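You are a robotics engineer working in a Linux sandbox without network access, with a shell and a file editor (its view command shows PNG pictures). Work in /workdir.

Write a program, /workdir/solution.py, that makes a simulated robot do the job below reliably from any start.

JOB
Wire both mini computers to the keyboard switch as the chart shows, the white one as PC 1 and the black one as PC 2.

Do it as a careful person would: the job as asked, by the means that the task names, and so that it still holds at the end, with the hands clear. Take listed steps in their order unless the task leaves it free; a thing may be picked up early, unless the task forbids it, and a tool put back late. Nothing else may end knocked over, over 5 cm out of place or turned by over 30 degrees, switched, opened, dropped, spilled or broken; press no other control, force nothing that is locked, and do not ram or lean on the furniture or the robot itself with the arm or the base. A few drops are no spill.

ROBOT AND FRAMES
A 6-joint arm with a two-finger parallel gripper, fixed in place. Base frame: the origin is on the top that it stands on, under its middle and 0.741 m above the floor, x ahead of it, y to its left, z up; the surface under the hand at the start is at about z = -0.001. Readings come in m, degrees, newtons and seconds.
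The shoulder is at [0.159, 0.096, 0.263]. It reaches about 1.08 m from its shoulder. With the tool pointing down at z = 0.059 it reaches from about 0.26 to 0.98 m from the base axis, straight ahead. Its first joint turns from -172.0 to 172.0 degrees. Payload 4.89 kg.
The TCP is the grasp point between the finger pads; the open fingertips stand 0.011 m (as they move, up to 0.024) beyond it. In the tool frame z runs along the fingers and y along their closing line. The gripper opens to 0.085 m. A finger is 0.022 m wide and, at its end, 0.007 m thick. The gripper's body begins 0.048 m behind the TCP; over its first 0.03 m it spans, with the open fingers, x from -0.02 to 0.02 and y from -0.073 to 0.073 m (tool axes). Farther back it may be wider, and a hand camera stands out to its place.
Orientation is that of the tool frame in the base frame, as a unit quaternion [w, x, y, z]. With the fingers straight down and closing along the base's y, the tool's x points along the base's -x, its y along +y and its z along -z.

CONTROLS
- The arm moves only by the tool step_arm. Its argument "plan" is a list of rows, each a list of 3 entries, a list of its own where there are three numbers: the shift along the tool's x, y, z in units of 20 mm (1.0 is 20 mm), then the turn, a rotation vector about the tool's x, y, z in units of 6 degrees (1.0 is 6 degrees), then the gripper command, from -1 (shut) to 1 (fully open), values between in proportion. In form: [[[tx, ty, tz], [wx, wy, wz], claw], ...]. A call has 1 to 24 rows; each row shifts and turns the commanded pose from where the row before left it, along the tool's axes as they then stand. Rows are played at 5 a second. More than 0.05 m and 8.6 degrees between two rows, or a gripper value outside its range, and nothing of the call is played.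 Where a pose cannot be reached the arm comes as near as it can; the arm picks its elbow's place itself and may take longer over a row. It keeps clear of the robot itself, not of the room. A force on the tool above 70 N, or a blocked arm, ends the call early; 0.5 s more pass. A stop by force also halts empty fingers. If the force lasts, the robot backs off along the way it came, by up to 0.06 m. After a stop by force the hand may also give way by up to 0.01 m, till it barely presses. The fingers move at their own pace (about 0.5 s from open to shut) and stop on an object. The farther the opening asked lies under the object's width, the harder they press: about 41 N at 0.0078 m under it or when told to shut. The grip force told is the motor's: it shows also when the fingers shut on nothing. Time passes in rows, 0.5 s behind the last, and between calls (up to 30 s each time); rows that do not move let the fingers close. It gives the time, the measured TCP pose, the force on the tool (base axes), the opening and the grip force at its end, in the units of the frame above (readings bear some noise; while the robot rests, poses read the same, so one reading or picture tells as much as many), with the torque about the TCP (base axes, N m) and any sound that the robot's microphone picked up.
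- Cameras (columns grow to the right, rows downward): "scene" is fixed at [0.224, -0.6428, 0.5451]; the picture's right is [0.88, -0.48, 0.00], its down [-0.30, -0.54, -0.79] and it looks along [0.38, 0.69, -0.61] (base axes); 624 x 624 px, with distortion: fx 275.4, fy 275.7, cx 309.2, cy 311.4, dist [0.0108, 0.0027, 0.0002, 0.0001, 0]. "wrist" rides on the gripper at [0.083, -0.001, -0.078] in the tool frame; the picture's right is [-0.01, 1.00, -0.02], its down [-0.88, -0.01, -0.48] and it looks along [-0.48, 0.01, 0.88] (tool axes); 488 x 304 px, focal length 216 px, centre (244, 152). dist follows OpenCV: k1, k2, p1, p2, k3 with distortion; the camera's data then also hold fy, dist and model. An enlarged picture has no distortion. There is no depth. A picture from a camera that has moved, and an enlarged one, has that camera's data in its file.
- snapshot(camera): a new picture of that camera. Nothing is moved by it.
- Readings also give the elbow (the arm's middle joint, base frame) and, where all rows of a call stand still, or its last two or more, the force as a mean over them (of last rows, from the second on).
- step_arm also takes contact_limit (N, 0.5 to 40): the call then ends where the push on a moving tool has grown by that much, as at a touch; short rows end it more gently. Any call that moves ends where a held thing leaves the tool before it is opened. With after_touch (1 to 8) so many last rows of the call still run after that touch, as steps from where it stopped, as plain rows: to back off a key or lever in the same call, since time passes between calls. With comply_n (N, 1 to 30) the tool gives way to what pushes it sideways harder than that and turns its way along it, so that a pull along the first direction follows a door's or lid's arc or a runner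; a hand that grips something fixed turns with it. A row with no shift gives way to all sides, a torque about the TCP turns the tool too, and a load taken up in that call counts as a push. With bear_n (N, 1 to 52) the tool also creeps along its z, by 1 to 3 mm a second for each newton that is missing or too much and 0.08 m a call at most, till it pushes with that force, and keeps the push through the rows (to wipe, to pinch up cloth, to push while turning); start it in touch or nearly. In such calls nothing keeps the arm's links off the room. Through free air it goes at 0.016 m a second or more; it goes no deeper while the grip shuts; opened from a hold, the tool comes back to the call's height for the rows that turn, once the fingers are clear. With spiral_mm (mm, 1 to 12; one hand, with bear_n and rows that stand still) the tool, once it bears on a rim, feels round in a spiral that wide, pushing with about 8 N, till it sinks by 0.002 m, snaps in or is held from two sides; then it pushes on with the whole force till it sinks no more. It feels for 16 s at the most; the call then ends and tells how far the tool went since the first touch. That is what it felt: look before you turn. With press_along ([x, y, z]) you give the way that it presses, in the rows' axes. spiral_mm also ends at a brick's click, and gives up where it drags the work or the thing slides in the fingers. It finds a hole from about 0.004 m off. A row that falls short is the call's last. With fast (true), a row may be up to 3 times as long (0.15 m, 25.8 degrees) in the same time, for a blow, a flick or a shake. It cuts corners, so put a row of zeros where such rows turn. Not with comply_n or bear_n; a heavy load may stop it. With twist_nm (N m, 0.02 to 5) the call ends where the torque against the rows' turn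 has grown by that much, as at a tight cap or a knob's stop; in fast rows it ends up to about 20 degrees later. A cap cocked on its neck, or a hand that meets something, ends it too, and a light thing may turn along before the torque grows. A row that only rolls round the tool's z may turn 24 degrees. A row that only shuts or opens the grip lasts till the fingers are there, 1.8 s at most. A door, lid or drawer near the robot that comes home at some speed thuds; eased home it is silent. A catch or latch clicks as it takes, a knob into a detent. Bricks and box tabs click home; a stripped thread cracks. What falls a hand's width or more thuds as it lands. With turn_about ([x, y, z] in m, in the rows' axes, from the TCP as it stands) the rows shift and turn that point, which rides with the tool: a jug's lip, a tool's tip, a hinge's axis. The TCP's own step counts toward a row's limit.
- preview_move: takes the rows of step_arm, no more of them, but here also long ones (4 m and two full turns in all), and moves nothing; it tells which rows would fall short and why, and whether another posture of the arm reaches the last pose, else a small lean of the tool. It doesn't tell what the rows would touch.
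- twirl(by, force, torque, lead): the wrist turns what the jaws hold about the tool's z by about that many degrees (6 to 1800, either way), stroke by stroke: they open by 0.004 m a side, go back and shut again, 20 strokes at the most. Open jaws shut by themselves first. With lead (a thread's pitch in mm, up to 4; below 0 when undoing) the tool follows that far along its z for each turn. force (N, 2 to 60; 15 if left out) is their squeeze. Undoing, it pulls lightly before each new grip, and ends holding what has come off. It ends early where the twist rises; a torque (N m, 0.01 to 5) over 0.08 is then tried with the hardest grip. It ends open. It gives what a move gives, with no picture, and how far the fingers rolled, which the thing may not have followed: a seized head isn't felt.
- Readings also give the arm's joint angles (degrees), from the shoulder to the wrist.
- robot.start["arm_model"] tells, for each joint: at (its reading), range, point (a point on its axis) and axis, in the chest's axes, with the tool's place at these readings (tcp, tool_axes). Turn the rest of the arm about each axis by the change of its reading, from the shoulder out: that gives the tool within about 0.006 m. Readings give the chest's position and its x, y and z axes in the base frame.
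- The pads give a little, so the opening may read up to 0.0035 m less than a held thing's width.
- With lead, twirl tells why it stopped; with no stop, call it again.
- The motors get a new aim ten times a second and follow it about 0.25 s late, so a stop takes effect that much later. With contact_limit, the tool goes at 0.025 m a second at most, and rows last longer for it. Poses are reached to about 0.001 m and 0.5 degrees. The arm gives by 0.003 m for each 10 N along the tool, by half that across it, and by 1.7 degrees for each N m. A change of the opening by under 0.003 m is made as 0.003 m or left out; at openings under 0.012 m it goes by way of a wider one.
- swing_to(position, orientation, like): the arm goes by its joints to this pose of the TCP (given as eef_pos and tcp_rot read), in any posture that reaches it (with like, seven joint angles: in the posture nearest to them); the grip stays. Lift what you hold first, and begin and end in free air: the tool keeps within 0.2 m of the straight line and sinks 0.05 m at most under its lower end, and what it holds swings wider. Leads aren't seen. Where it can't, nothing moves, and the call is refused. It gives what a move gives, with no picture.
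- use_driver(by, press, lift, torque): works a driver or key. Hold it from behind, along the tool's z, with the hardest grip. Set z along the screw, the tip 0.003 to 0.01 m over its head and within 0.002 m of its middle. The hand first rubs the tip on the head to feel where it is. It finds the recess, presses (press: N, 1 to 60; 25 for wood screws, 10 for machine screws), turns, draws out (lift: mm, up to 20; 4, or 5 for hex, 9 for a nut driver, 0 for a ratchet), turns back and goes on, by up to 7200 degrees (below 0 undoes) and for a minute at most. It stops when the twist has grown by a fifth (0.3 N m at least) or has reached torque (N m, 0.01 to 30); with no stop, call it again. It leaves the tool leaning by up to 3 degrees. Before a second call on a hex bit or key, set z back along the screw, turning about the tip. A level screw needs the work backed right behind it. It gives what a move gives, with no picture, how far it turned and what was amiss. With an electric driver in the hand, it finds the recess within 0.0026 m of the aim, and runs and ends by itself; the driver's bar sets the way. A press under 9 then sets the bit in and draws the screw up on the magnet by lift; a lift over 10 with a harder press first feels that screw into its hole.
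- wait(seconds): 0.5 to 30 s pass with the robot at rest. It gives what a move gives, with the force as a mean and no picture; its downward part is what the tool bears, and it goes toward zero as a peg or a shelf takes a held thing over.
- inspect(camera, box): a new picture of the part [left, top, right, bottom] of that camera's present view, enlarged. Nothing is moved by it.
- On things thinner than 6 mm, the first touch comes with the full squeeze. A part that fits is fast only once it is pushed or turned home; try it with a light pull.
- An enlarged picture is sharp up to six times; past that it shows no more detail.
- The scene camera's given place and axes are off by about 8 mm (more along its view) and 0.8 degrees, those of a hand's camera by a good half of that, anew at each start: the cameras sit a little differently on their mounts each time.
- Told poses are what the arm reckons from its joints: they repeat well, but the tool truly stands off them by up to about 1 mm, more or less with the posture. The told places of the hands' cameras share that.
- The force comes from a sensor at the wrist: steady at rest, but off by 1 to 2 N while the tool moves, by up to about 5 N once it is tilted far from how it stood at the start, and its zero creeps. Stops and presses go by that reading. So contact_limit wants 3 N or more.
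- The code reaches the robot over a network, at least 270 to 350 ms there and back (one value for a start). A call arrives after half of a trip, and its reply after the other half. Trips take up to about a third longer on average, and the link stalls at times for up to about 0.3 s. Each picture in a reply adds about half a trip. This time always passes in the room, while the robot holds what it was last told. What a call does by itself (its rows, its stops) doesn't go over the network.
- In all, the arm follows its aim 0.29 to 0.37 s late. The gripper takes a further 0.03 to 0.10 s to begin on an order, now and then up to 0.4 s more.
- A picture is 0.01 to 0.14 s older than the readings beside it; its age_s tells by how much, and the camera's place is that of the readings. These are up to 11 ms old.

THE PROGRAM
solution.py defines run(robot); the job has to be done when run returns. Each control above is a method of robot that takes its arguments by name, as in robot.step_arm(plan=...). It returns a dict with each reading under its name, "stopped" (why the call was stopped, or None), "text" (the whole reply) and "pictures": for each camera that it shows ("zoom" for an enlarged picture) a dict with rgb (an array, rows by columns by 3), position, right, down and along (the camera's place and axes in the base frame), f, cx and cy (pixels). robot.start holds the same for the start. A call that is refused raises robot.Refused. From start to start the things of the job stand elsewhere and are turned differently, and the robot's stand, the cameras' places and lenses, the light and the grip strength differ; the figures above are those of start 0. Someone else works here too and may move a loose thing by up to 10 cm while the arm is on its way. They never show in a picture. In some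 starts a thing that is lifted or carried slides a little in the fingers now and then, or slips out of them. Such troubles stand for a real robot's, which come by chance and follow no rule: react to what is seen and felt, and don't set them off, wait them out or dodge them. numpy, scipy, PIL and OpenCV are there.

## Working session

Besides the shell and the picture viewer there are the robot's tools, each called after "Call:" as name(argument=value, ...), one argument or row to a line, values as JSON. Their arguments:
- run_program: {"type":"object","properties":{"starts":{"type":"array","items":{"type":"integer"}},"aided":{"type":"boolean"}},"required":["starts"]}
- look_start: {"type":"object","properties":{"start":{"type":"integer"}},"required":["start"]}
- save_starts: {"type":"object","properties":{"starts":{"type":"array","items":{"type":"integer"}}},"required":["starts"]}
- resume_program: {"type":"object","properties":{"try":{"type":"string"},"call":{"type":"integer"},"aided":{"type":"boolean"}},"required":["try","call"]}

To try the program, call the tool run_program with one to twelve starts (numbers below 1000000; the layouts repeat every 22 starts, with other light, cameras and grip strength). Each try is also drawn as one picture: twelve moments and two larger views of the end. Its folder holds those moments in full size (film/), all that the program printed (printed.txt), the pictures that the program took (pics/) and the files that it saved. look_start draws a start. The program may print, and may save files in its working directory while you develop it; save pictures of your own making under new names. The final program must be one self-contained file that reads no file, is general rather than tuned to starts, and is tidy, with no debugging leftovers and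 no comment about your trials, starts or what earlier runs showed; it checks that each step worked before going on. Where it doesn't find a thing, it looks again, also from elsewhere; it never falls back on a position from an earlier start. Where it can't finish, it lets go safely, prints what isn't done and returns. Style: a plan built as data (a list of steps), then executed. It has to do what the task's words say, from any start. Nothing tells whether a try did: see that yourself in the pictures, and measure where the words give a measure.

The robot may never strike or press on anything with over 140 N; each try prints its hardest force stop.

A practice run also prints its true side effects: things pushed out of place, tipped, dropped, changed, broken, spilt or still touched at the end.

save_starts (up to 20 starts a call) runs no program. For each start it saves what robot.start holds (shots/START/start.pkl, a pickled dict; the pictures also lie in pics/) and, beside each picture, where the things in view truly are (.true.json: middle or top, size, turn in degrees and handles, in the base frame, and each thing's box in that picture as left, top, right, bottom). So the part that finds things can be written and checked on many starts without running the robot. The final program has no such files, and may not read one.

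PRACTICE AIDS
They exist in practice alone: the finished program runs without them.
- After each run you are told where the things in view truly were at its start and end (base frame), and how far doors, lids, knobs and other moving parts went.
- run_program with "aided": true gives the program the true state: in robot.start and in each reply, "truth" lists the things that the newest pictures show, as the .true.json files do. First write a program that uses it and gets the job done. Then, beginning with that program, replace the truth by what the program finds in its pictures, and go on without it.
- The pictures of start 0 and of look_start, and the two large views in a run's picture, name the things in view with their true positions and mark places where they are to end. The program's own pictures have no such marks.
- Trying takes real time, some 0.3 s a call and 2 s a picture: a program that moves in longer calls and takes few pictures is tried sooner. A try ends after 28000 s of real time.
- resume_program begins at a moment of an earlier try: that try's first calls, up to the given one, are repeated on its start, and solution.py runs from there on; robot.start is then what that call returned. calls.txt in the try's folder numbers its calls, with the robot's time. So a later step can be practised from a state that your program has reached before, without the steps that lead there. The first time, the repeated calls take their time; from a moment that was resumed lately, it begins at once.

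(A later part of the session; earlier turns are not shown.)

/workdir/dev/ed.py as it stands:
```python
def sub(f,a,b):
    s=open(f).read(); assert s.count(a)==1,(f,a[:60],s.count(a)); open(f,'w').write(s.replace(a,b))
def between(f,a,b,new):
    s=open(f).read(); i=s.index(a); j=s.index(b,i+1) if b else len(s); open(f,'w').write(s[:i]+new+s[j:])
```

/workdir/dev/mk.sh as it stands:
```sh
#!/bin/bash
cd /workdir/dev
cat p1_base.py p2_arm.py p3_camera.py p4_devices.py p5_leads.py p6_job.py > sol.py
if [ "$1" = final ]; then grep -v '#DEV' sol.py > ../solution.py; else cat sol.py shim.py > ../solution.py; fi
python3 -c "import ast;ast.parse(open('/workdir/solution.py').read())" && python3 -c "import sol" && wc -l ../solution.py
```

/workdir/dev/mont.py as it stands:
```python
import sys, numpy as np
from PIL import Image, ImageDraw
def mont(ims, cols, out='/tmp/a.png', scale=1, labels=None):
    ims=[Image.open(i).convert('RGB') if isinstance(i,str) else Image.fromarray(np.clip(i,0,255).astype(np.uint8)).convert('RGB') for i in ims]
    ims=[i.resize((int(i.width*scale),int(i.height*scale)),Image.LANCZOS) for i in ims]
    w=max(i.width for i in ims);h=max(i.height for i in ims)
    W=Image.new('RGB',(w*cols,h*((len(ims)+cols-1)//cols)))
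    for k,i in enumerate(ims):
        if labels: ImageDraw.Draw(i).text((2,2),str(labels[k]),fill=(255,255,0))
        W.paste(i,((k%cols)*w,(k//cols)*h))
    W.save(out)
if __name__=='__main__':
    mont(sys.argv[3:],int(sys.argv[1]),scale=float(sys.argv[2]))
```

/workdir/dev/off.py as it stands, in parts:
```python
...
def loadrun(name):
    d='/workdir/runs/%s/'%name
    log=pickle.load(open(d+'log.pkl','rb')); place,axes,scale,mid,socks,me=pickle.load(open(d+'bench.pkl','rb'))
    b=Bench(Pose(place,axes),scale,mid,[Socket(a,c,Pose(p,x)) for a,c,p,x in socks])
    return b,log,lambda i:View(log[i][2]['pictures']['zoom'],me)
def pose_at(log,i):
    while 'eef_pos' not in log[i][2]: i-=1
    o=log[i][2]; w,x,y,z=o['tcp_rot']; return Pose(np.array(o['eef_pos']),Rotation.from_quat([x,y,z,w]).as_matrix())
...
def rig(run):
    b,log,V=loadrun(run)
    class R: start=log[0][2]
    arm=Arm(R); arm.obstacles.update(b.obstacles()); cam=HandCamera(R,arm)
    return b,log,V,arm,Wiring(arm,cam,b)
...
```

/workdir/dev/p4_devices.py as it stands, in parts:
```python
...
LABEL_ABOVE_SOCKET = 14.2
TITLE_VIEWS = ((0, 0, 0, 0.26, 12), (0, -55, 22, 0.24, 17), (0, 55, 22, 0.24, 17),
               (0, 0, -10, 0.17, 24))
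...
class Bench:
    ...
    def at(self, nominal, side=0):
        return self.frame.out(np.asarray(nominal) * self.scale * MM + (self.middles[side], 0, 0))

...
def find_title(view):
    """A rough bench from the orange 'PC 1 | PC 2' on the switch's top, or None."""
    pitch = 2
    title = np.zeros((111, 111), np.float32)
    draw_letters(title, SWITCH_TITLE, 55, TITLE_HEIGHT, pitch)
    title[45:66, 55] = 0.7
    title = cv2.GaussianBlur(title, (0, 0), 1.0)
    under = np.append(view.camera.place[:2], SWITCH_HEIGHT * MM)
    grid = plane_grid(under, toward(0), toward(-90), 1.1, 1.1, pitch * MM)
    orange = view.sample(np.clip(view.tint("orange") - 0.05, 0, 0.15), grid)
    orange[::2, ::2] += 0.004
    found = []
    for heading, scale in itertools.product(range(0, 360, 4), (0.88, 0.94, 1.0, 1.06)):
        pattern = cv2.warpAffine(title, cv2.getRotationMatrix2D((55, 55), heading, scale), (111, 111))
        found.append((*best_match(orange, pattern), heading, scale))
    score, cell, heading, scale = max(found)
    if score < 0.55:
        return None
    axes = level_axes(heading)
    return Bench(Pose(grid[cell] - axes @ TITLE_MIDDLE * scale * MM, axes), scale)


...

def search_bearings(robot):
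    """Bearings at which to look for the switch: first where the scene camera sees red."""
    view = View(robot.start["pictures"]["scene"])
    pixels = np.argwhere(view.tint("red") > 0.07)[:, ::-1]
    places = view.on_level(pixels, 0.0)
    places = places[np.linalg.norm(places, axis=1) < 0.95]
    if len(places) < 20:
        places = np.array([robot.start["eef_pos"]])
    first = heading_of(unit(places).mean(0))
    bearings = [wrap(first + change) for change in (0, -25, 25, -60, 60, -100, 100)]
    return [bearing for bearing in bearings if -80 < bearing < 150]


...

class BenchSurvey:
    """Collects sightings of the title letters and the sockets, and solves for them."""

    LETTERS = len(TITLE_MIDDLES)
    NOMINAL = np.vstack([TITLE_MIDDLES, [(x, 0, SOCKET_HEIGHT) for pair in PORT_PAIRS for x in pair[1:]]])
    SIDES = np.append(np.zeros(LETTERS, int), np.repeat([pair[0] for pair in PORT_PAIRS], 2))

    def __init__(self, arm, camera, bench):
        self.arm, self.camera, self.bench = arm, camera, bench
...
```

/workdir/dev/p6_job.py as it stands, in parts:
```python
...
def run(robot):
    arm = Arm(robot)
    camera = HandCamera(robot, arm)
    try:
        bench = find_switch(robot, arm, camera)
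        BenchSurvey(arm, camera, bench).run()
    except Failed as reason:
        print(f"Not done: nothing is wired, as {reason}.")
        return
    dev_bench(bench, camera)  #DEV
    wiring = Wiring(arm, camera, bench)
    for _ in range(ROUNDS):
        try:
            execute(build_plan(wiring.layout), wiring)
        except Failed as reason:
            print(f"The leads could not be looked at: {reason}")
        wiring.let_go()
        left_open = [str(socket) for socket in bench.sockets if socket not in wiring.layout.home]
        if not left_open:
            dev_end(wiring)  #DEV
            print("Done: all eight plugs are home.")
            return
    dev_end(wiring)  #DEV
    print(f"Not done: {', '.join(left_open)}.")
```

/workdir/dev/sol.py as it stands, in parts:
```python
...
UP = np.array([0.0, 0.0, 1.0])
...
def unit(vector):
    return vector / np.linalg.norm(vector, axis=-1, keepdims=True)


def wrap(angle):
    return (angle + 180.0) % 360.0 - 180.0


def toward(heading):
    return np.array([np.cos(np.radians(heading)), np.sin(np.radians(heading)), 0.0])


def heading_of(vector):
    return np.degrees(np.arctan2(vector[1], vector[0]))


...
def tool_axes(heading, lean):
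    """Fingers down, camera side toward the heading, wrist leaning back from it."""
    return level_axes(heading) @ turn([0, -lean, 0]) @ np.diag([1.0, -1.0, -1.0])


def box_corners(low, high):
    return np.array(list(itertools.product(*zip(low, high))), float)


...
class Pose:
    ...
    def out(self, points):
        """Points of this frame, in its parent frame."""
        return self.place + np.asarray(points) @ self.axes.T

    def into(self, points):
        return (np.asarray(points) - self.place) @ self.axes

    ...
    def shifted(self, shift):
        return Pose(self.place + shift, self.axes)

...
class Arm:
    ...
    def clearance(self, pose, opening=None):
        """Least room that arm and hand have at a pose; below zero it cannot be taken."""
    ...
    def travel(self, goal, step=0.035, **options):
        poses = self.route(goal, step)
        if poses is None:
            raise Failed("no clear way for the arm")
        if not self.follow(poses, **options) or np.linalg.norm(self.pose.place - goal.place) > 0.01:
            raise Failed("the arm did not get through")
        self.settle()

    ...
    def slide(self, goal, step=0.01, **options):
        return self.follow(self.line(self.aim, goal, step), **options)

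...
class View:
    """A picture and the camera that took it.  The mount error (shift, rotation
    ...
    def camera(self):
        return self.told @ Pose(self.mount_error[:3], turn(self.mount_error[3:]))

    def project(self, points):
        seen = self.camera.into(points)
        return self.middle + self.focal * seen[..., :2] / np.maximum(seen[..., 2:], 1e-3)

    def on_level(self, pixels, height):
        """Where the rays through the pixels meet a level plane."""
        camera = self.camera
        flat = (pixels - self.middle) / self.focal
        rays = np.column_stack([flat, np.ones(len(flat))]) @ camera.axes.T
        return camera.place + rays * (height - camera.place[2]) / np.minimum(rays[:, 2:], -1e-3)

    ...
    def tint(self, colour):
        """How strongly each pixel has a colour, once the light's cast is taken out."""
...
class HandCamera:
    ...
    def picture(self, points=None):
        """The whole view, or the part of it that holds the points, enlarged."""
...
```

```bash
cd /workdir/dev; cat brief.sh; ls ../runs/028_start26 | head -80; cut -c1-200 ../runs/028_start26/out.txt | grep -v 'order\|hand \|touch\|grip rise' | sed -n 1,110p
```

```text
#!/bin/bash
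# compact view of a run's log
python3 - "$@" <<'P'
import sys,re
for run in sys.argv[1:]:
    print('#',run); line=''
    for l in open('/workdir/runs/%s/out.txt'%run):
        m=re.match(r'\[(\d+) (\d+)\] (\S+) ?(.*)',l.strip())
        if not m: continue
        i,t,k,r=m.groups(); r=re.sub(r'\s+',' ',r).replace('[ ','[').replace(' ]',']')
        if k=='==' and r.startswith('confirm'): line+=' |'
        elif k=='==': print(line); line='%s/%ss %s:'%(i,t,re.sub(r'connect the |socket of |the | computer','',r))
        elif k=='close': line+=' C%s%s'%(i,re.sub(r' T\[.*\] y\S+','',r))
        elif k=='push': st=[x for x in r.split() if '*' in x]; line+=' P'+((st or r.split() or ['-'])[0 if st else -1]).split(',')[0]+'*'*bool(st)
        elif k=='at': line+='@'+','.join(r.strip('[]').split()[1:])
        elif k=='gap': line+=' G'+r.split()[0].strip('[]')+('' if float(r.split()[2])>0.7 else '?'+r.split()[2])+('(%s)'%r.split()[3][2:] if len(r.split())>3 else '')
        elif k=='hand': line+=' h%s%s'%(r.split()[0],'' if float(r.split()[1])>0.6 else '?')+('' if r.endswith('t90') or ' t' not in r else r[r.rindex(' t')+1:])
        elif k=='grasp': line+=' '+r
        elif k in('lean','grip','survey','bench','order'): pass
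        elif k=='touch': line+='' if float(r.split()[0])<1 else ' touch'+r.split()[0]
        else: line+=' <%s %s %s>'%(i,k,r[:70])
    print(line)
P
bench.pkl
calls.txt
close071.png
close110.png
close147.png
close189.png
close226.png
close265.png
close302.png
close366.png
close405.png
close442.png
close479.png
close516.png
close557.png
close644.png
film
film.png
log.pkl
map065.png
map104.png
map141.png
map183.png
map220.png
map259.png
map296.png
map360.png
map399.png
map436.png
map473.png
map510.png
map551.png
map589.png
map600.png
map638.png
map663.png
map674.png
map683.png
map698.png
map722.png
map746.png
map773.png
map832.png
map856.png
map883.png
out.txt
pics
printed.txt
solution.py
[60 83] bench [ 0.4911 -0.0265 -0.0001] 5.48 0.9456 [-0.27  1.13  5.38  0.35 -0.05 -0.04]
[65 92] survey 1.34(79/109) 1.32(3/46) 1.31(3/31) 1.30(13/47)
[65 92] survey 1.36(3/68) 1.35(3/63) 1.34(3/54) 1.32(3/50)
[65 92] == connect the USB socket of PC 1
[71 106] close [-0.08  -0.056] 22 1.38 0.90 dz -0.7 [-2.8  0.  -0. ] T[ 0.1 -0.5 -0.6] y0 t90
[71 106] grasp L12 g6.0
[92 151] push 6.8/2,-0,2 5.2/10,0,2 4.6/15,1,0 4.2/21,2,-0 2.4/24,2,-1 2.2/30,2,-2 -2.0/26,2,-2*
[93 153] at [ 1.8 -0.4  0.6]
[99 165] gap [ 0.9 -0. ] 0.89 T[ 0.7 -0.7 -0.8] y-0 t91
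[104 172] survey 1.33(12/51) 1.32(2/46) 1.30(3/31) 1.29(12/47)
[104 172] survey S(3/65) 1.35(3/63) 1.34(3/47) 1.31(2/44)
[104 172] == connect the video socket of the white computer
[110 186] close [-0.212 -0.181] 36 1.35 0.91 dz -0.6 [-3.1 -0.4 -0. ] T[-0.3 -0.5 -0.5] y0 t90
[110 186] grasp L36 g6.0
[127 221] aside [-0.213 -0.187] 
[132 240] !! the plug did not go in
[141 252] survey 1.35(3/47) 1.33(3/47) 1.32(2/33) 1.27(3/30)
[141 252] survey S(2/64) 1.35(3/63) 1.35(2/47) 1.31(3/44)
[141 252] == connect the video socket of the white computer
[147 265] close [-0.213 -0.17 ] -10 1.39 0.92 dz -0.2 [ 5.  -0.2  0.1] T[ 0.6 -0.4 -0.5] y0 t90
[147 265] grasp L36 g6.0
[171 317] push 7.5/4,0,-0 5.8/9,0,-1 5.6/15,0,-2 5.4/18,0,-3 1.9/19,-1,-1 1.5/20,-0,-4 0.9/25,-1,-7 0.9/32,-0,-8 0.7/37,-0,-8 -0.7/40,0,-9*
[172 319] at [ 0.1 -0.3 -1.4]
[178 332] gap [-0.1 -0. ] 0.9 T[-0.4 -0.1 -1.3] y-0 t94
[183 339] survey S(3/30) 1.33(2/33) 1.33(2/59) 1.33(3/47)
[183 339] survey S(3/65) 1.37(2/47) 1.35(3/63) 1.33(3/45)
[183 339] == connect the video socket of PC 1
[189 352] close [-0.121 -0.165] -38 1.40 0.91 dz 0.1 [1.9 0.  0.1] T[ 0.2  0.1 -0.5] y0 t90
[189 352] grasp L12 g2.5
[206 387] aside [-0.074 -0.077] 
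[211 403] !! the plug did not go in
[220 414] survey S(2/21) 1.34(2/57) 1.31(3/29) 1.30(3/21)
[220 414] survey S(3/65) 1.36(3/63) 1.35(3/47) 1.33(3/44)
[220 414] == connect the USB socket of the white computer
[226 428] close [-0.128 -0.054] 15 1.39 0.90 dz -0.6 [-3.  -0.3 -0. ] T[ 0.4  0.3 -0.6] y-0 t90
[226 428] grasp L36 g6.0
[247 473] push 8.1/3,1,4 6.3/9,0,3 6.0/14,1,2 5.7/18,1,1 5.3/23,1,-0 5.0/32,6,-3 -0.6/25,1,-3*
[248 474] at [ 0.6 -0.5  0.8]
[254 488] gap [ 0.5 -0. ] 0.9 T[ 0.2 -0.   0.7] y-0 t90
[259 494] survey S(2/26) 1.32(3/42) 1.32(3/30) 1.29(2/58)
[259 494] survey S(3/83) S(3/49) 1.36(3/63) 1.31(2/44)
[259 494] == connect the video socket of PC 1
[265 507] close [-0.113 -0.098] -43 1.35 0.91 dz 0.8 [ 2.4  4.2 -0.1] T[-0.2 -0.   1.5] y-0 t85
[265 507] grasp L12 g6.0
[282 540] aside [-0.089 -0.076] 
[287 556] !! the plug did not go in
[296 567] survey S(3/23) 1.34(2/23) 1.33(3/32) 1.31(3/57)
[296 567] survey S(3/83) S(3/49) 1.36(3/62) 1.32(2/44)
[296 567] == connect the video socket of PC 1
[302 580] close [-0.089 -0.069] -13 1.39 0.92 dz -0.2 [ 2.4 -0.1  0.1] T[ 0.1 -0.2 -0.5] y-0 t90
[302 580] grasp L12 g6.0
[325 627] push 7.3/2,-0,1 5.0/11,-1,-2 4.6/20,-1,-10 3.8/25,1,-9 3.6/32,2,-10 2.7/38,2,-9 2.5/44,3,-10 2.4/53,4,-13 2.5/55,4,-11
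[326 629] at [-2.6  0.  -3.3]
[333 643] gap [-3.   0.3] 0.9 T[-3.2  0.5 -1.8] y-0 t94
[347 672] push 5.3/0,-0,-0 3.3/1,-0,-1 2.7/9,0,-2 2.6/15,1,-1 2.5/20,2,-1 2.3/25,1,-0 1.8/33,2,0 1.7/40,2,2 -1.3/39,5,1*
[355 688] gap [ 1.  -0.1] 0.9 T[ 0.8  0.1 -0.8] y-0 t91
[360 694] survey S(2/20) S(2/55) 1.32(3/26) 1.31(3/31)
[360 694] survey S(3/83) S(3/48) 1.36(2/63) 1.31(3/45)
[360 694] == connect the USB socket of the black computer
[366 707] close [ 0.302 -0.02 ] -27 1.36 0.89 dz -0.1 [ 2.1 -0.   0.1] T[-0.2  0.4 -0.6] y-0 t90
[366 707] grasp L50 g4.0
[387 751] push 7.8/2,-0,0 5.9/7,0,1 5.7/12,0,-1 5.5/18,-0,-2 5.2/23,-0,-3 0.4/21,-0,-1 -1.0/21,-0,-3*
[388 753] at [ 0.8 -0.3  0.8]
[394 766] gap [ 0.4 -0. ] 0.9 T[ 0.2 -0.1 -0.3] y-0 t90
[399 773] survey S(2/21) S(2/55) 1.32(3/26) 1.30(2/31)
[399 773] survey S(3/85) S(3/50) S(3/48) 1.33(2/62)
[399 773] == connect the video socket of PC 2
[405 784] close [ 0.028 -0.092] -37 1.38 0.91 dz 0.4 [1.8 0.  0. ] T[-0.2 -0.1 -0.5] y-0 t90
[405 784] grasp L12 g6.0
[422 817] aside [ 0.015 -0.076] 
[427 834] !! the plug did not go in
[436 844] survey S(2/22) S(2/57) 1.36(3/31) 1.34(3/22)
[436 844] survey S(3/86) S(3/50) S(3/48) 1.34(3/63)
[436 844] == connect the video socket of PC 2
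[442 856] close [ 0.015 -0.071] -2 1.39 0.92 dz -0.3 [ 2.7 -0.   0. ] T[ 0.3 -0.6 -0.5] y1 t90
[442 856] grasp L12 g6.0
[459 889] aside [ 0.015 -0.076] 
[464 905] !! the plug did not go in
[473 916] survey S(2/21) S(2/56) 1.37(2/32) 1.36(2/22)
[473 916] survey S(3/86) S(3/50) S(3/48) 1.34(2/62)
[473 916] == connect the video socket of PC 2
[479 928] close [ 0.015 -0.07 ] -1 1.39 0.92 dz 0.1 [2.2 0.1 0. ] T[-0.  -0.2 -0.5] y-0 t90
[479 928] grasp L12 g6.0
[496 961] aside [ 0.015 -0.077] 
[501 977] !! the plug did not go in
[510 988] survey S(2/21) S(2/56) 1.37(2/31) 1.36(2/21)
[510 988] survey S(3/85) S(3/50) S(2/48) 1.34(3/63)
[510 988] == connect the video socket of PC 2
[516 1000] close [ 0.015 -0.071] -1 1.40 0.91 dz -0.2 [ 2.6 -0.2  0.1] T[ 0.4 -0.7 -0.5] y0 t90
[516 1000] grasp L12 g6.0
[539 1048] push 7.5/3,0,-2 5.8/9,0,-5 5.5/16,1,-3 3.0/18,1,-4 2.8/23,1,-4 2.8/30,2,-6 2.8/39,5,-6 2.6/44,3,-5 -0.8/43,3,-6*
[540 1050] at [ 0.6 -0.4 -0.5]
[546 1063] gap [ 0.5 -0.1] 0.9 T[ 0.9 -0.4  0.2] y-0 t90
[551 1069] survey S(2/24) S(2/61) S(3/31) 1.36(3/24)
[551 1069] survey S(3/85) S(3/50) S(2/48) 1.33(2/63)
[551 1069] == connect the video socket of the black computer
[557 1081] close [ 0.068 -0.038] 33 1.40 0.91 dz -0.3 [-3.   0.1 -0.1] T[ 0.5 -0.4 -0.5] y-0 t90
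[557 1081] grasp L12 g6.0
[577 1126] push 7.8/3,-0,-2 6.0/9,-0,-1 5.8/15,0,-2 5.3/20,0,-3 0.9/20,-0,-3 -0.9/18,0,-2*
[578 1128] at [ 0.5 -0.2  0. ]
[584 1140] gap [ 0.2 -0.2] 0.9 T[-0.5 -0.2 -0.3] y-0 t92
[589 1147] survey S(3/24) S(2/61) S(2/61) S(2/24)
[589 1147] survey S(3/85) S(3/50) S(4/49) 1.19(4/64)
[589 1147] == connect the USB socket of PC 2
[595 1159] missed
[600 1166] survey S(3/24) S(2/61) S(2/61) S(2/23)
[600 1166] survey S(4/85) S(3/50) S(4/48) 1.19(4/64)
[606 1177] free up 0.042 [ 0.2   -0.068  0.146 -0.122]
[609 1181] free up 0.058 [ 0.195 -0.084  0.135 -0.134]
[612 1184] free up 0.074 [ 0.19  -0.098  0.135 -0.129]
```

```bash
cd /workdir/dev; cut -c1-160 ../runs/028_start26/out.txt | grep -v 'order\|hand \|survey' | sed -n '/\[595/,$p'; python3 - <<'E'
from off import *
b,log,V=loadrun('028_start26')
ins=[i for i,(n,k,o) in enumerate(log) if n=='inspect' and 585<i<665]
print(ins)
mont([V(i).rgb for i in ins[:12]],3,labels=ins[:12],scale=0.8 if V(ins[0]).rgb.shape[1]<600 else 0.55)
print(V(ins[0]).rgb.shape)
E
```

```text
[595 1159] missed
[606 1177] free up 0.042 [ 0.2   -0.068  0.146 -0.122]
[609 1181] free up 0.058 [ 0.195 -0.084  0.135 -0.134]
[612 1184] free up 0.074 [ 0.19  -0.098  0.135 -0.129]
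[615 1187] free up 0.09 [ 0.184 -0.113  0.124 -0.141]
[618 1190] free up 0.17 [ 0.182 -0.192  0.379 -0.172]
[624 1203] touch 0.4 F0.7
[644 1248] close [ 0.252 -0.054] 45 1.29 0.85 dz 0.4 [-1.9  0.2 -0.2] T[-0.  -0.4 -0.6] y-0 t90
[644 1248] free up 0.026 [ 0.27  -0.073  0.288 -0.091]
[647 1258] touch 0.3 F0.6
[653 1269] aside [ 0.164 -0.099] 
[669 1305] missed
[674 1312] !! the plug could not be brought into the open
[683 1324] == connect the USB socket of PC 2
[689 1336] !! the plug cannot be freed
[698 1356] == connect the USB socket of PC 2
[704 1368] free up 0.042 [ 0.2   -0.06   0.162 -0.103]
[707 1372] free up 0.058 [ 0.198 -0.076  0.155 -0.117]
[710 1375] free up 0.074 [ 0.194 -0.092  0.145 -0.13 ]
[713 1378] !! the plug cannot be freed
[722 1402] == connect the USB socket of PC 2
[728 1413] free up 0.042 [ 0.2   -0.06   0.162 -0.103]
[731 1417] free up 0.058 [ 0.198 -0.076  0.155 -0.117]
[734 1420] free up 0.074 [ 0.195 -0.092  0.146 -0.131]
[737 1423] !! the plug cannot be freed
[746 1446] == connect the USB socket of PC 2
[752 1457] free up 0.042 [ 0.2   -0.06   0.162 -0.103]
[755 1461] free up 0.058 [ 0.197 -0.076  0.153 -0.117]
[758 1464] free up 0.074 [ 0.193 -0.092  0.144 -0.13 ]
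[761 1467] free up 0.09 [ 0.189 -0.107  0.134 -0.143]
[764 1471] !! the plug cannot be freed
[773 1493] == connect the USB socket of PC 2
[779 1504] free up 0.042 [ 0.2   -0.06   0.162 -0.103]
[782 1508] free up 0.058 [ 0.198 -0.076  0.155 -0.117]
[785 1511] free up 0.074 [ 0.195 -0.092  0.146 -0.131]
[788 1514] !! the plug cannot be freed
[792 1531] == confirm the video socket of the white computer
[795 1536] gap [ 0.2 -0.6] 0.9 T[-0.5 -1.1 -0.3] y3 t91
[795 1536] == confirm the USB socket of the white computer
[798 1540] gap [ 0.6 -0.2] 0.89 T[ 0.2 -0.  -0.3] y-0 t90
[798 1540] == confirm the video socket of PC 1
[801 1544] gap [0.8 0.3] 0.9 T[ 0.8  0.1 -0.8] y-0 t91
[801 1544] == confirm the USB socket of PC 1
[804 1547] gap [0.6 0. ] 0.89 T[ 0.7 -0.7 -0.8] y-0 t91
[804 1547] == confirm the video socket of PC 2
[807 1550] gap [ 0.9 -0.3] 0.91 T[ 0.9 -0.4 -0.8] y1 t91
[807 1550] == confirm the USB socket of PC 2
[810 1554] gap [0. 0.] 0.0 T[ 0.  43.  -0.8] y1 t91
[813 1558] gap [0. 0.] 0.0 T[ 0.  43.  -0.8] y1 t91
[813 1558] !! the socket is empty
[817 1565] == confirm the video socket of the black computer
[820 1569] gap [ 0.1 -0. ] 0.9 T[-0.5 -0.2 -0.3] y-0 t92
[820 1569] == confirm the USB socket of the black computer
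[823 1572] gap [-0.1  0.9] 0.89 T[-0.7  1.   0.7] y-2 t90
[832 1584] == connect the USB socket of PC 2
[838 1596] free up 0.042 [ 0.2   -0.06   0.162 -0.103]
[841 1600] free up 0.058 [ 0.198 -0.076  0.155 -0.117]
[844 1603] free up 0.074 [ 0.195 -0.092  0.146 -0.131]
[847 1606] !! the plug cannot be freed
[856 1629] == connect the USB socket of PC 2
[862 1641] free up 0.042 [ 0.2   -0.06   0.162 -0.103]
[865 1645] free up 0.058 [ 0.198 -0.076  0.155 -0.117]
[868 1648] free up 0.074 [ 0.194 -0.092  0.145 -0.13 ]
[871 1651] free up 0.09 [ 0.19  -0.107  0.135 -0.143]
[874 1654] !! the plug cannot be freed
[883 1677] == connect the USB socket of PC 2
[889 1688] free up 0.042 [ 0.2   -0.06   0.162 -0.103]
[892 1692] free up 0.058 [ 0.198 -0.076  0.155 -0.117]
[895 1695] free up 0.074 [ 0.194 -0.092  0.145 -0.13 ]
[898 1698] free up 0.09 [ 0.19  -0.107  0.135 -0.143]
[588, 589, 592, 595, 599, 600, 603, 606, 609, 612, 615, 618, 621, 637, 638, 641, 644, 662, 663]
(304, 488, 3)
```

View /tmp/a.png

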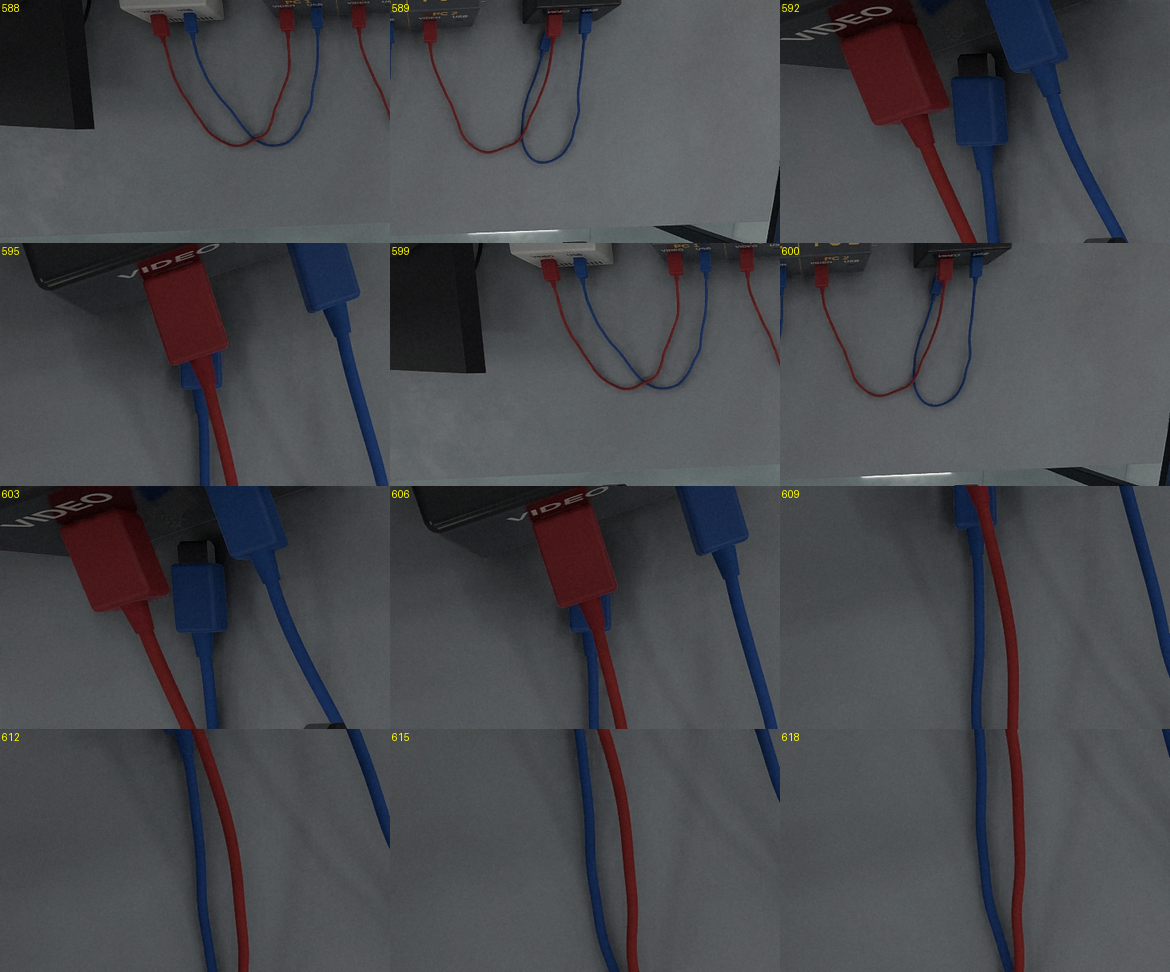

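```bash
cd /workdir/dev; grep order ../runs/028_start26/out.txt | cut -c1-120 | sed -n 1,14p; python3 - <<'E'
from off import *
b,log,V=loadrun('028_start26')
for i in range(645,660):
    n,k,o=log[i]
    if 'force' in o: print(i,n,len(k.get('plan',[])),np.round(b.frame.into(pose_at(log,i).place),3),round(wrap(pose_at(log,i).heading-b.inward)),o['force'],o['opening'],(o['stopped'] or '')[:30])
ins=[64,65,359,360,399,551,638,644,663]
mont([V(i).rgb for i in ins],3,labels=ins,scale=0.8)
E
```

```text
[65 92] order 0:0.25 1:1.78 2:7.20 3:0.06 4:2.98 5:5.48 6:6.68 7:2.43
[104 172] order 0:0.25 1:0.96 2:1.17 4:3.16 5:5.34 6:6.68 7:2.43
[141 252] order 0:0.17 1:3.53 2:1.05 4:3.16 5:5.34 6:6.68 7:2.43
[183 339] order 1:2.44 2:1.04 4:3.16 5:5.34 6:6.68 7:2.43
[220 414] order 1:0.05 2:0.95 4:2.91 5:5.34 6:6.89 7:2.45
[259 494] order 2:0.10 4:3.16 5:5.34 6:6.68 7:2.43
[296 567] order 2:0.07 4:3.16 5:5.34 6:6.68 7:2.43
[360 694] order 4:3.16 5:5.34 6:6.68 7:2.43
[399 773] order 4:2.98 5:5.46 6:6.38
[436 844] order 4:2.89 5:6.01 6:6.47
[473 916] order 4:2.83 5:6.46 6:6.37
[510 988] order 4:2.94 5:6.82 6:6.46
[551 1069] order 5:7.09 6:6.35
[589 1147] order 5:0.73
645 step_arm 1 [ 0.281 -0.08   0.099] 48 [-0.1, 0.5, 0.2] 0.0195 
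646 step_arm 4 [ 0.272 -0.075  0.079] 44 [0.7, 0.6, -0.5] 0.0195 
647 step_arm 22 [ 0.272 -0.075  0.024] 44 [-0.1, 0.4, 0.6] 0.0195 stopped in row 19: the force o
648 step_arm 1 [ 0.272 -0.075  0.025] 44 [0.1, 0.4, -0.4] 0.0195 
649 step_arm 1 [ 0.272 -0.075  0.025] 45 [0.2, 0.7, -0.3] 0.0064 
650 wait 0 [ 0.272 -0.075  0.025] 45 [0.0, 0.7, -0.3] 0.0064 
651 step_arm 3 [ 0.272 -0.075  0.036] 45 [0.5, 0.2, -1.1] 0.0064 
652 step_arm 3 [ 0.29  -0.093  0.036] 45 [-0.8, 0.7, -0.3] 0.0064 
653 step_arm 5 [ 0.29  -0.093  0.079] 45 [0.3, -0.2, -1.8] 0.0064 
654 step_arm 7 [ 0.214 -0.096  0.079] 17 [1.9, 3.1, -2.0] 0.0064 stopped in row 5: the force on
655 step_arm 14 [ 0.214 -0.096  0.029] 18 [-0.5, 2.0, 2.1] 0.0064 stopped in row 14: the force o
656 step_arm 1 [ 0.214 -0.097  0.029] 18 [-1.0, 0.7, 1.5] 0.0179 
657 step_arm 4 [ 0.213 -0.096  0.059] 18 [-0.2, 0.6, -0.4] 0.0179 
658 step_arm 9 [ 0.213 -0.096  0.219] 18 [0.0, 0.2, -0.3] 0.0179 
659 step_arm 10 [ 0.02 -0.21  0.45] 0 [-0.5, 1.3, 0.2] 0.0179 
```

View /tmp/a.png

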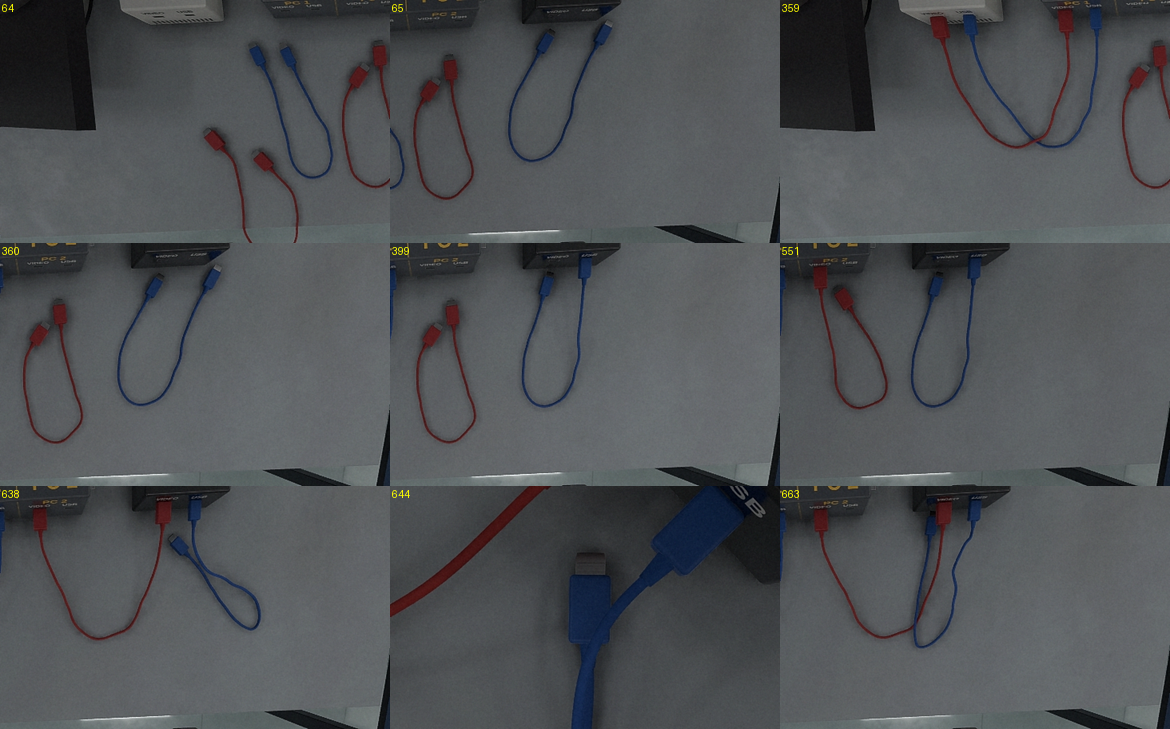

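```bash
cd /workdir/dev; cut -c1-130 ../runs/028_start30/out.txt | grep -v 'hand \|survey\|touch\|grip rise\|push\| at \|gap\|confirm' | sed -n '1,70p'
```

```text
[68 103] bench [ 0.2169  0.4353 -0.0052] 83.17 0.984 [-1.95  0.38  5.78 -0.45 -0.31  0.62]
[73 112] order 0:2.46 1:0.16 2:9.31 3:0.05 4:0.06 5:7.47 6:2.70 7:0.11
[73 112] == connect the USB socket of PC 1
[79 126] close [-0.078 -0.055] 46 1.38 0.89 dz -0.5 [-3.3  0.3 -0.1] T[-0.3 -0.4 -0.7] y0 t90
[79 126] grasp L12 g6.0
[111 186] order 0:2.46 1:0.58 2:2.10 4:0.06 5:7.47 6:2.80 7:0.11
[111 186] == connect the video socket of PC 2
[117 200] close [ 0.048 -0.057] 19 1.40 0.88 dz -0.6 [-4.5 -0.2 -0.1] T[-0.7  0.3 -0.7] y0 t90
[117 200] grasp L12 g6.0
[148 258] order 0:2.46 1:0.58 2:2.09 5:3.95 6:2.96 7:0.11
[148 258] == connect the USB socket of the black computer
[154 271] close [ 0.262 -0.106] 26 1.39 0.86 dz 0.1 [-3.8  0.1 -0.1] T[-1.2  0.4 -0.7] y0 t90
[154 271] grasp L12 g6.0
[186 331] order 0:2.46 1:0.58 2:2.10 5:4.13 6:2.61
[186 331] == connect the USB socket of the white computer
[192 344] close [-0.106 -0.12 ] 52 1.39 0.89 dz -0.6 [-3.4 -0.  -0. ] T[ 0.  -0.6 -0.7] y-0 t90
[192 344] grasp L36 g6.0
[225 408] order 0:2.46 2:0.15 5:4.12 6:2.61
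[225 408] == connect the video socket of PC 1
[231 422] close [-0.229 -0.148] 19 1.40 0.91 dz -0.4 [-4.4 -0.1  0. ] T[ 0.1 -0.7 -0.7] y0 t90
[231 422] grasp L12 g6.0
[263 487] order 0:0.09 5:4.12 6:2.61
[263 487] == connect the video socket of the white computer
[269 499] close [-0.298 -0.09 ] 45 1.38 0.90 dz -0.7 [-3.9  0.3 -0.2] T[-0.1 -0.7 -0.7] y-0 t90
[269 499] grasp L36 g6.0
[300 557] order 5:4.12 6:2.61
[300 557] == connect the video socket of the black computer
[306 569] close [ 0.104 -0.025] 16 1.36 0.90 dz -0.4 [-4.6  0.1 -0. ] T[-0.7 -0.  -0.7] y-0 t90
[306 569] grasp L12 g6.0
[339 634] order 5:0.80
[339 634] == connect the USB socket of PC 2
[345 646] covered
[345 646] close [ 0.192 -0.105] -21 0.84 0.78 dz -9.7 [-7.7 -0.4 10.4] T[-0.1 -3.9 -4.1] y11 t90
[345 646] !! the plug cannot be freed
[354 690] order 5:0.80
[354 690] == connect the USB socket of PC 2
[360 701] covered
[360 701] close [ 0.192 -0.105] -21 0.84 0.75 dz -9.7 [-7.7 -1.1 10.1] T[-0.1 -4.2 -4.1] y11 t90
[360 701] !! the plug cannot be freed
[369 746] order 5:0.80
[369 746] == connect the USB socket of PC 2
[375 757] covered
[375 757] close [ 0.192 -0.105] -21 0.85 0.79 dz -9.2 [-7.1 -0.7 10.2] T[-0.3 -3.8 -4.1] y11 t90
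[375 757] !! the plug cannot be freed
[384 804] order 5:0.80
[384 804] == connect the USB socket of PC 2
[390 815] covered
[390 815] close [ 0.195 -0.097] -20 0.84 0.54 dz -9.7 [ -6.  -13.7  -0.4] T[-8.7 -3.9 -4.1] y10 t90
[390 815] free up 0.075 [ 0.195 -0.175  0.244 -0.233]
[416 866] close [ 0.203 -0.163] 23 1.37 0.87 dz -0.1 [-4.4 -0.1  0. ] T[-0.8  0.7 -0.7] y-1 t90
[416 866] grasp L12 g4.0
[471 958] END 8
```

```bash
cd /workdir/dev; python3 - <<'E'
from off import *
b,log,V=loadrun('028_start30')
ins=[73,300,339,345,384,410]
ins=[i if log[i][0]=='inspect' else i-1 for i in ins]
mont([V(i).rgb for i in ins],3,labels=ins,scale=0.8)
E
```

```text
(no output)
```

View /tmp/a.png

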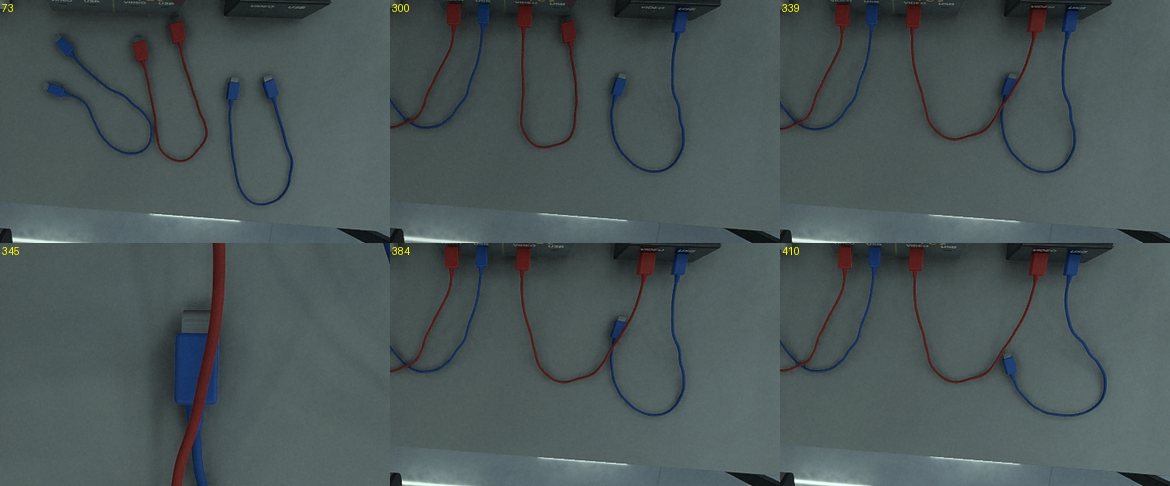

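```bash
cd /workdir/runs; python3 - <<'E'
import re,glob
for d in sorted(glob.glob('02[2-8]_start*/out.txt')):
    s=''
    for l in open(d):
        m=re.match(r'\[(\d+) (\d+)\] (\S+) ?(.*)',l.strip())
        if not m: continue
        i,t,k,r=m.groups()
        if k=='order': o={int(x.split(':')[0]):float(x.split(':')[1]) for x in r.split()}; j=min(o,key=o.get); s+=' %d:%.1f'%(j,o[j])
        if k in('covered','free','missed'): s+=k[0].upper()
    print(d[:-8],s[:150])
E
```

```text
026_start0  0:-5.0 4:0.0 3:0.0 6:0.0 4:0.1 4:0.1 5:0.1 2:1.5F 1:0.0
026_start2  7:0.4 0:0.9F 4:1.5 5:1.5 6:0.0 1:2.1 2:0.1 3:0.1
026_start3  0:0.1 1:0.1 2:0.1 3:0.1 4:0.1 5:1.5 6:0.0 7:0.7F
026_start4  3:0.1 0:0.3 2:1.1 1:0.1 2:0.1 7:2.3 4:3.2 5:6.2 6:0.8CFCFCF
026_start5  7:0.1 3:0.6 4:0.0 5:0.1 6:0.7 0:1.0F 2:4.4 1:0.8CFF
026_start6  0:0.1 3:0.1 4:0.8F 1:0.1 2:0.0 5:2.8 7:0.0 6:0.8CF
026_start7  3:0.1 4:0.1 0:0.2 7:0.3 5:1.9 6:0.0 2:2.4 1:0.7F
026_start9  4:0.1 3:0.2 5:0.4 7:0.0 6:0.1 2:1.4F 0:0.1 1:0.1
028_start22  0:-5.0 4:0.0 3:0.0 6:0.0 5:0.1 7:0.1 2:1.5F 1:0.0
028_start24  7:0.4 0:0.9F 1:0.1 3:0.1 4:0.1 2:0.1 5:1.4 5:1.4 6:0.0
028_start25  0:0.1 1:0.1 2:0.1 3:0.1 4:0.1 5:1.4 6:0.0 7:0.7F
028_start26  3:0.1 0:0.2 0:0.2 2:1.0 1:0.1 2:0.1 2:0.1 7:2.4 4:3.0 4:2.9 4:2.8 4:2.9 6:6.3 5:0.7MFFFFFFM 5:0.7 5:0.7FFF 5:0.7FFF 5:0.7FFFF 5:0.7FFF 5:0.7FFF 5:0.7
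028_start27  7:0.1 3:0.7 3:0.4 4:0.0 5:0.1 5:0.1 6:0.0 0:1.0F 1:4.8 2:0.8CFFF 2:0.1
028_start28  0:0.1 3:0.1 0:0.1 4:0.8F 2:0.1 1:0.1 5:0.8 7:0.0 6:0.1
028_start29 
028_start30  3:0.1 4:0.1 7:0.1 1:0.6 2:0.1 0:0.1 6:2.6 5:0.8C 5:0.8C 5:0.8C 5:0.8CF
028_start31  4:0.1 3:0.2 5:0.3 7:0.0 6:0.1 2:1.8F 0:0.1 1:0.8
```

```bash
cd /workdir/dev; python3 - <<'E'
from ed import *
sub('p4_devices.py',"orange[::2, ::2] += 0.004","orange[::2, ::2] += 0.025")
between('p4_devices.py','def search_bearings','class BenchSurvey','')
open('p4_devices.py','a').write('''def search_poses(robot):
    """Poses from which to look for the switch: first where the scene camera sees red."""
    view = View(robot.start["pictures"]["scene"])
    red = view.tint("red")
    places = view.on_level(np.argwhere(red > 0.6 * np.sort(red.ravel())[-20])[:, ::-1], 0.0)
    places = places[np.linalg.norm(places, axis=1) < 0.95]
    if len(places) < 20:
        places = np.array([robot.start["eef_pos"]])
    first = heading_of(unit(places).mean(0))
    for swing, change in itertools.product((100, 150), (0, 30, -30, 60, -60, 90, -90, 120)):
        bearing = wrap(first + change)
        if -60 < bearing < 130:
            yield Pose(0.5 * toward(bearing) + SEARCH_HEIGHT * UP, tool_axes(bearing + swing, 22))


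def measure_bench(robot, arm, camera):
    """Looks round for the switch, then measures it and the computers."""
    arm.slide(arm.aim.shifted(UP * max(SEARCH_HEIGHT - arm.aim.place[2], 0)), 0.03)
    for pose in search_poses(robot):
        try:
            arm.travel(pose, contact_limit=None)
            bench = find_title(camera.picture())
            if bench is not None:
                BenchSurvey(arm, camera, bench).run()
                return bench
        except Failed as reason:
            print(f"Looking for the devices: {reason}")
            camera.mount_error[:] = 0
    return None


'''.replace(", contact_limit=None",""))
sub('p4_devices.py',"TITLE_VIEWS = (","SEARCH_HEIGHT = 0.4\nTITLE_VIEWS = (")
between('p6_job.py','    try:\n        bench = find_switch','    dev_bench','''    bench = measure_bench(robot, arm, camera)
    if bench is None:
        print("Not done: nothing is wired, as the devices could not be found and measured.")
        return
''')
E
./mk.sh; python3 - <<'E'
from off import *
import glob,os
for d in sorted(glob.glob('/workdir/runs/02[68]_start*')):
    if not os.path.exists(d+'/bench.pkl'): continue
    b,log,V,arm,w=rig(os.path.basename(d))
    class R: start=log[0][2]
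    ps=list(search_poses(R)); cam=w.hand.camera
    s=''
    for p in ps[:3]:
        cam.finder.told=p@cam.mount
        px=cam.finder.project(b.at(box_corners((-90,10,80),(90,36,80))))
        s+=' | %d..%d %d..%d c%.0f'%(px[:,0].min(),px[:,0].max(),px[:,1].min(),px[:,1].max(),arm.clearance(p)*1000)
    print(d[-8:],round(heading_of(b.frame.place)),round(wrap(heading_of(ps[0].place)-heading_of(b.frame.place))),s, 'minclear',[round(arm.clearance(p)*100) for p in ps[3:8]])
E
```

```text
1841 ../solution.py
6_start0 -12 2  | 185..270 136..151 c41 | 144..219 225..273 c-4 | 169..255 -14..42 c86 minclear [-21, -32, -32, 6, -2]
6_start2 -3 -11  | 197..279 109..132 c95 | 180..262 222..264 c72 | 156..228 -18..38 c82 minclear [-13, -26, -28, 10, 8]
6_start3 82 3  | 207..288 166..188 c101 | 153..223 253..313 c-21 | 206..284 33..76 c79 minclear [7, 9, 12, -3, 14]
6_start4 -3 -11  | 182..274 105..129 c67 | 150..242 227..273 c37 | 149..231 -44..19 c83 minclear [-14, -30, -33, 9, 5]
6_start5 41 6  | 174..276 164..196 c72 | 117..205 276..346 c-32 | 162..266 5..52 c71 minclear [-22, 9, 8, 13, -5]
6_start6 39 3  | 199..301 125..163 c69 | 145..225 236..305 c-4 | 186..297 -47..1 c75 minclear [-19, 10, 8, 13, -2]
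6_start7 81 17  | 182..275 227..260 c80 | 113..189 314..389 c-124 | 197..288 91..132 c92 minclear [7, 8, 8, -14, 12]
6_start9 82 20  | 200..284 235..269 c84 | 217..300 104..137 c96 | 175..241 -30..35 c69 minclear [7, 8, 14, 13, 11]
_start22 -12 -5  | 194..293 118..142 c53 | 160..252 237..291 c30 | 164..253 -46..26 c78 minclear [-17, -31, -33, 8, 4]
_start24 -3 -5  | 189..276 130..146 c91 | 152..233 233..288 c52 | 163..248 -15..34 c89 minclear [-16, -27, -27, 10, 4]
_start25 82 -22  | 197..277 43..83 c85 | 194..274 173..197 c102 | 145..207 -88..-13 c66 minclear [-6, 8, 10, 14, 11]
_start26 -3 25  | 174..251 210..250 c39 | 106..163 275..336 c-175 | 200..285 104..126 c57 minclear [-31, 9, -33, 4, -20]
_start27 41 -7  | 189..283 97..120 c66 | 150..232 203..261 c68 | 164..259 -61..-6 c82 minclear [-15, 10, -27, 6, 12]
_start28 39 4  | 218..307 142..184 c69 | 161..225 234..305 c-14 | 222..318 3..38 c74 minclear [-20, 10, 8, 13, -3]
_start30 64 -25  | 200..301 -27..47 c67 | 195..298 153..168 c28 | 143..208 -192..-73 c78 minclear [-3, 10, -26, 7, 10]
_start31 82 -5  | 224..308 140..153 c99 | 176..253 241..296 c40 | 211..289 -9..42 c71 minclear [7, 9, 13, 3, 14]
```

```bash
cd /workdir/dev; python3 - <<'E'
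from off import *
import glob,os
ims=[]
for d in sorted(glob.glob('/workdir/runs/02[68]_start*')):
    if not os.path.exists(d+'/bench.pkl'): continue
    b,log,V=loadrun(os.path.basename(d)); st=log[0][2]
    p=pose_at(log,0)
    print(d[-8:],round(heading_of(b.frame.place)),'tcp',np.round(p.place,2),round(heading_of(p.place)),np.round(b.frame.into(p.place)[:2],2),'cam',np.round(b.frame.into(st['pictures']['scene']['position']),2))
    if '028' in d: ims.append(np.array(st['pictures']['scene']['rgb'])[100:500])
mont(ims,4,scale=0.5)
E
```

```text
6_start0 -12 tcp [ 0.46 -0.22  0.37] -25 [ 0.   -0.12] cam [-0.21 -0.56  0.55]
6_start2 -3 tcp [ 0.38 -0.33  0.33] -42 [-0.12 -0.31] cam [-0.1  -0.62  0.54]
6_start3 82 tcp [-0.13  0.6   0.29] 102 [0.11 0.2 ] cam [ 0.   -0.33  0.54]
6_start4 -3 tcp [ 0.28 -0.53  0.32] -62 [-0.26 -0.48] cam [-0.15 -0.61  0.7 ]
6_start5 41 tcp [0.24 0.43 0.3 ] 61 [-0.03  0.17] cam [-0.55 -0.61  0.71]
6_start6 39 tcp [0.42 0.43 0.34] 46 [0.08 0.07] cam [-0.62 -0.75  0.55]
6_start7 81 tcp [0.48 0.21 0.27] 23 [-0.29 -0.39] cam [ 0.   -0.32  0.7 ]
6_start9 82 tcp [0.48 0.19 0.27] 22 [-0.35 -0.39] cam [-0.03 -0.15  0.7 ]
_start22 -12 tcp [ 0.57 -0.19  0.33] -18 [ 0.11 -0.08] cam [-0.21 -0.56  0.55]
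_start24 -3 tcp [ 0.4  -0.29  0.38] -36 [-0.09 -0.26] cam [-0.44 -0.62  0.7 ]
_start25 82 tcp [0.32 0.32 0.29] 45 [-0.17 -0.25] cam [-1.14 -0.31  0.71]
_start26 -3 tcp [ 0.36 -0.39  0.28] -48 [-0.16 -0.35] cam [-0.48 -0.43  0.54]
_start27 41 tcp [ 0.51 -0.02  0.31] -2 [-0.15 -0.35] cam [-0.78 -0.6   0.71]
_start28 39 tcp [ 0.64 -0.03  0.33] -3 [-0.04 -0.43] cam [-0.52 -0.63  0.71]
_start30 64 tcp [0.29 0.48 0.34] 59 [ 0.05 -0.07] cam [-0.9  -0.29  0.55]
_start31 82 tcp [0.1  0.43 0.29] 77 [-0.09 -0.03] cam [-1.17 -0.29  0.71]
```

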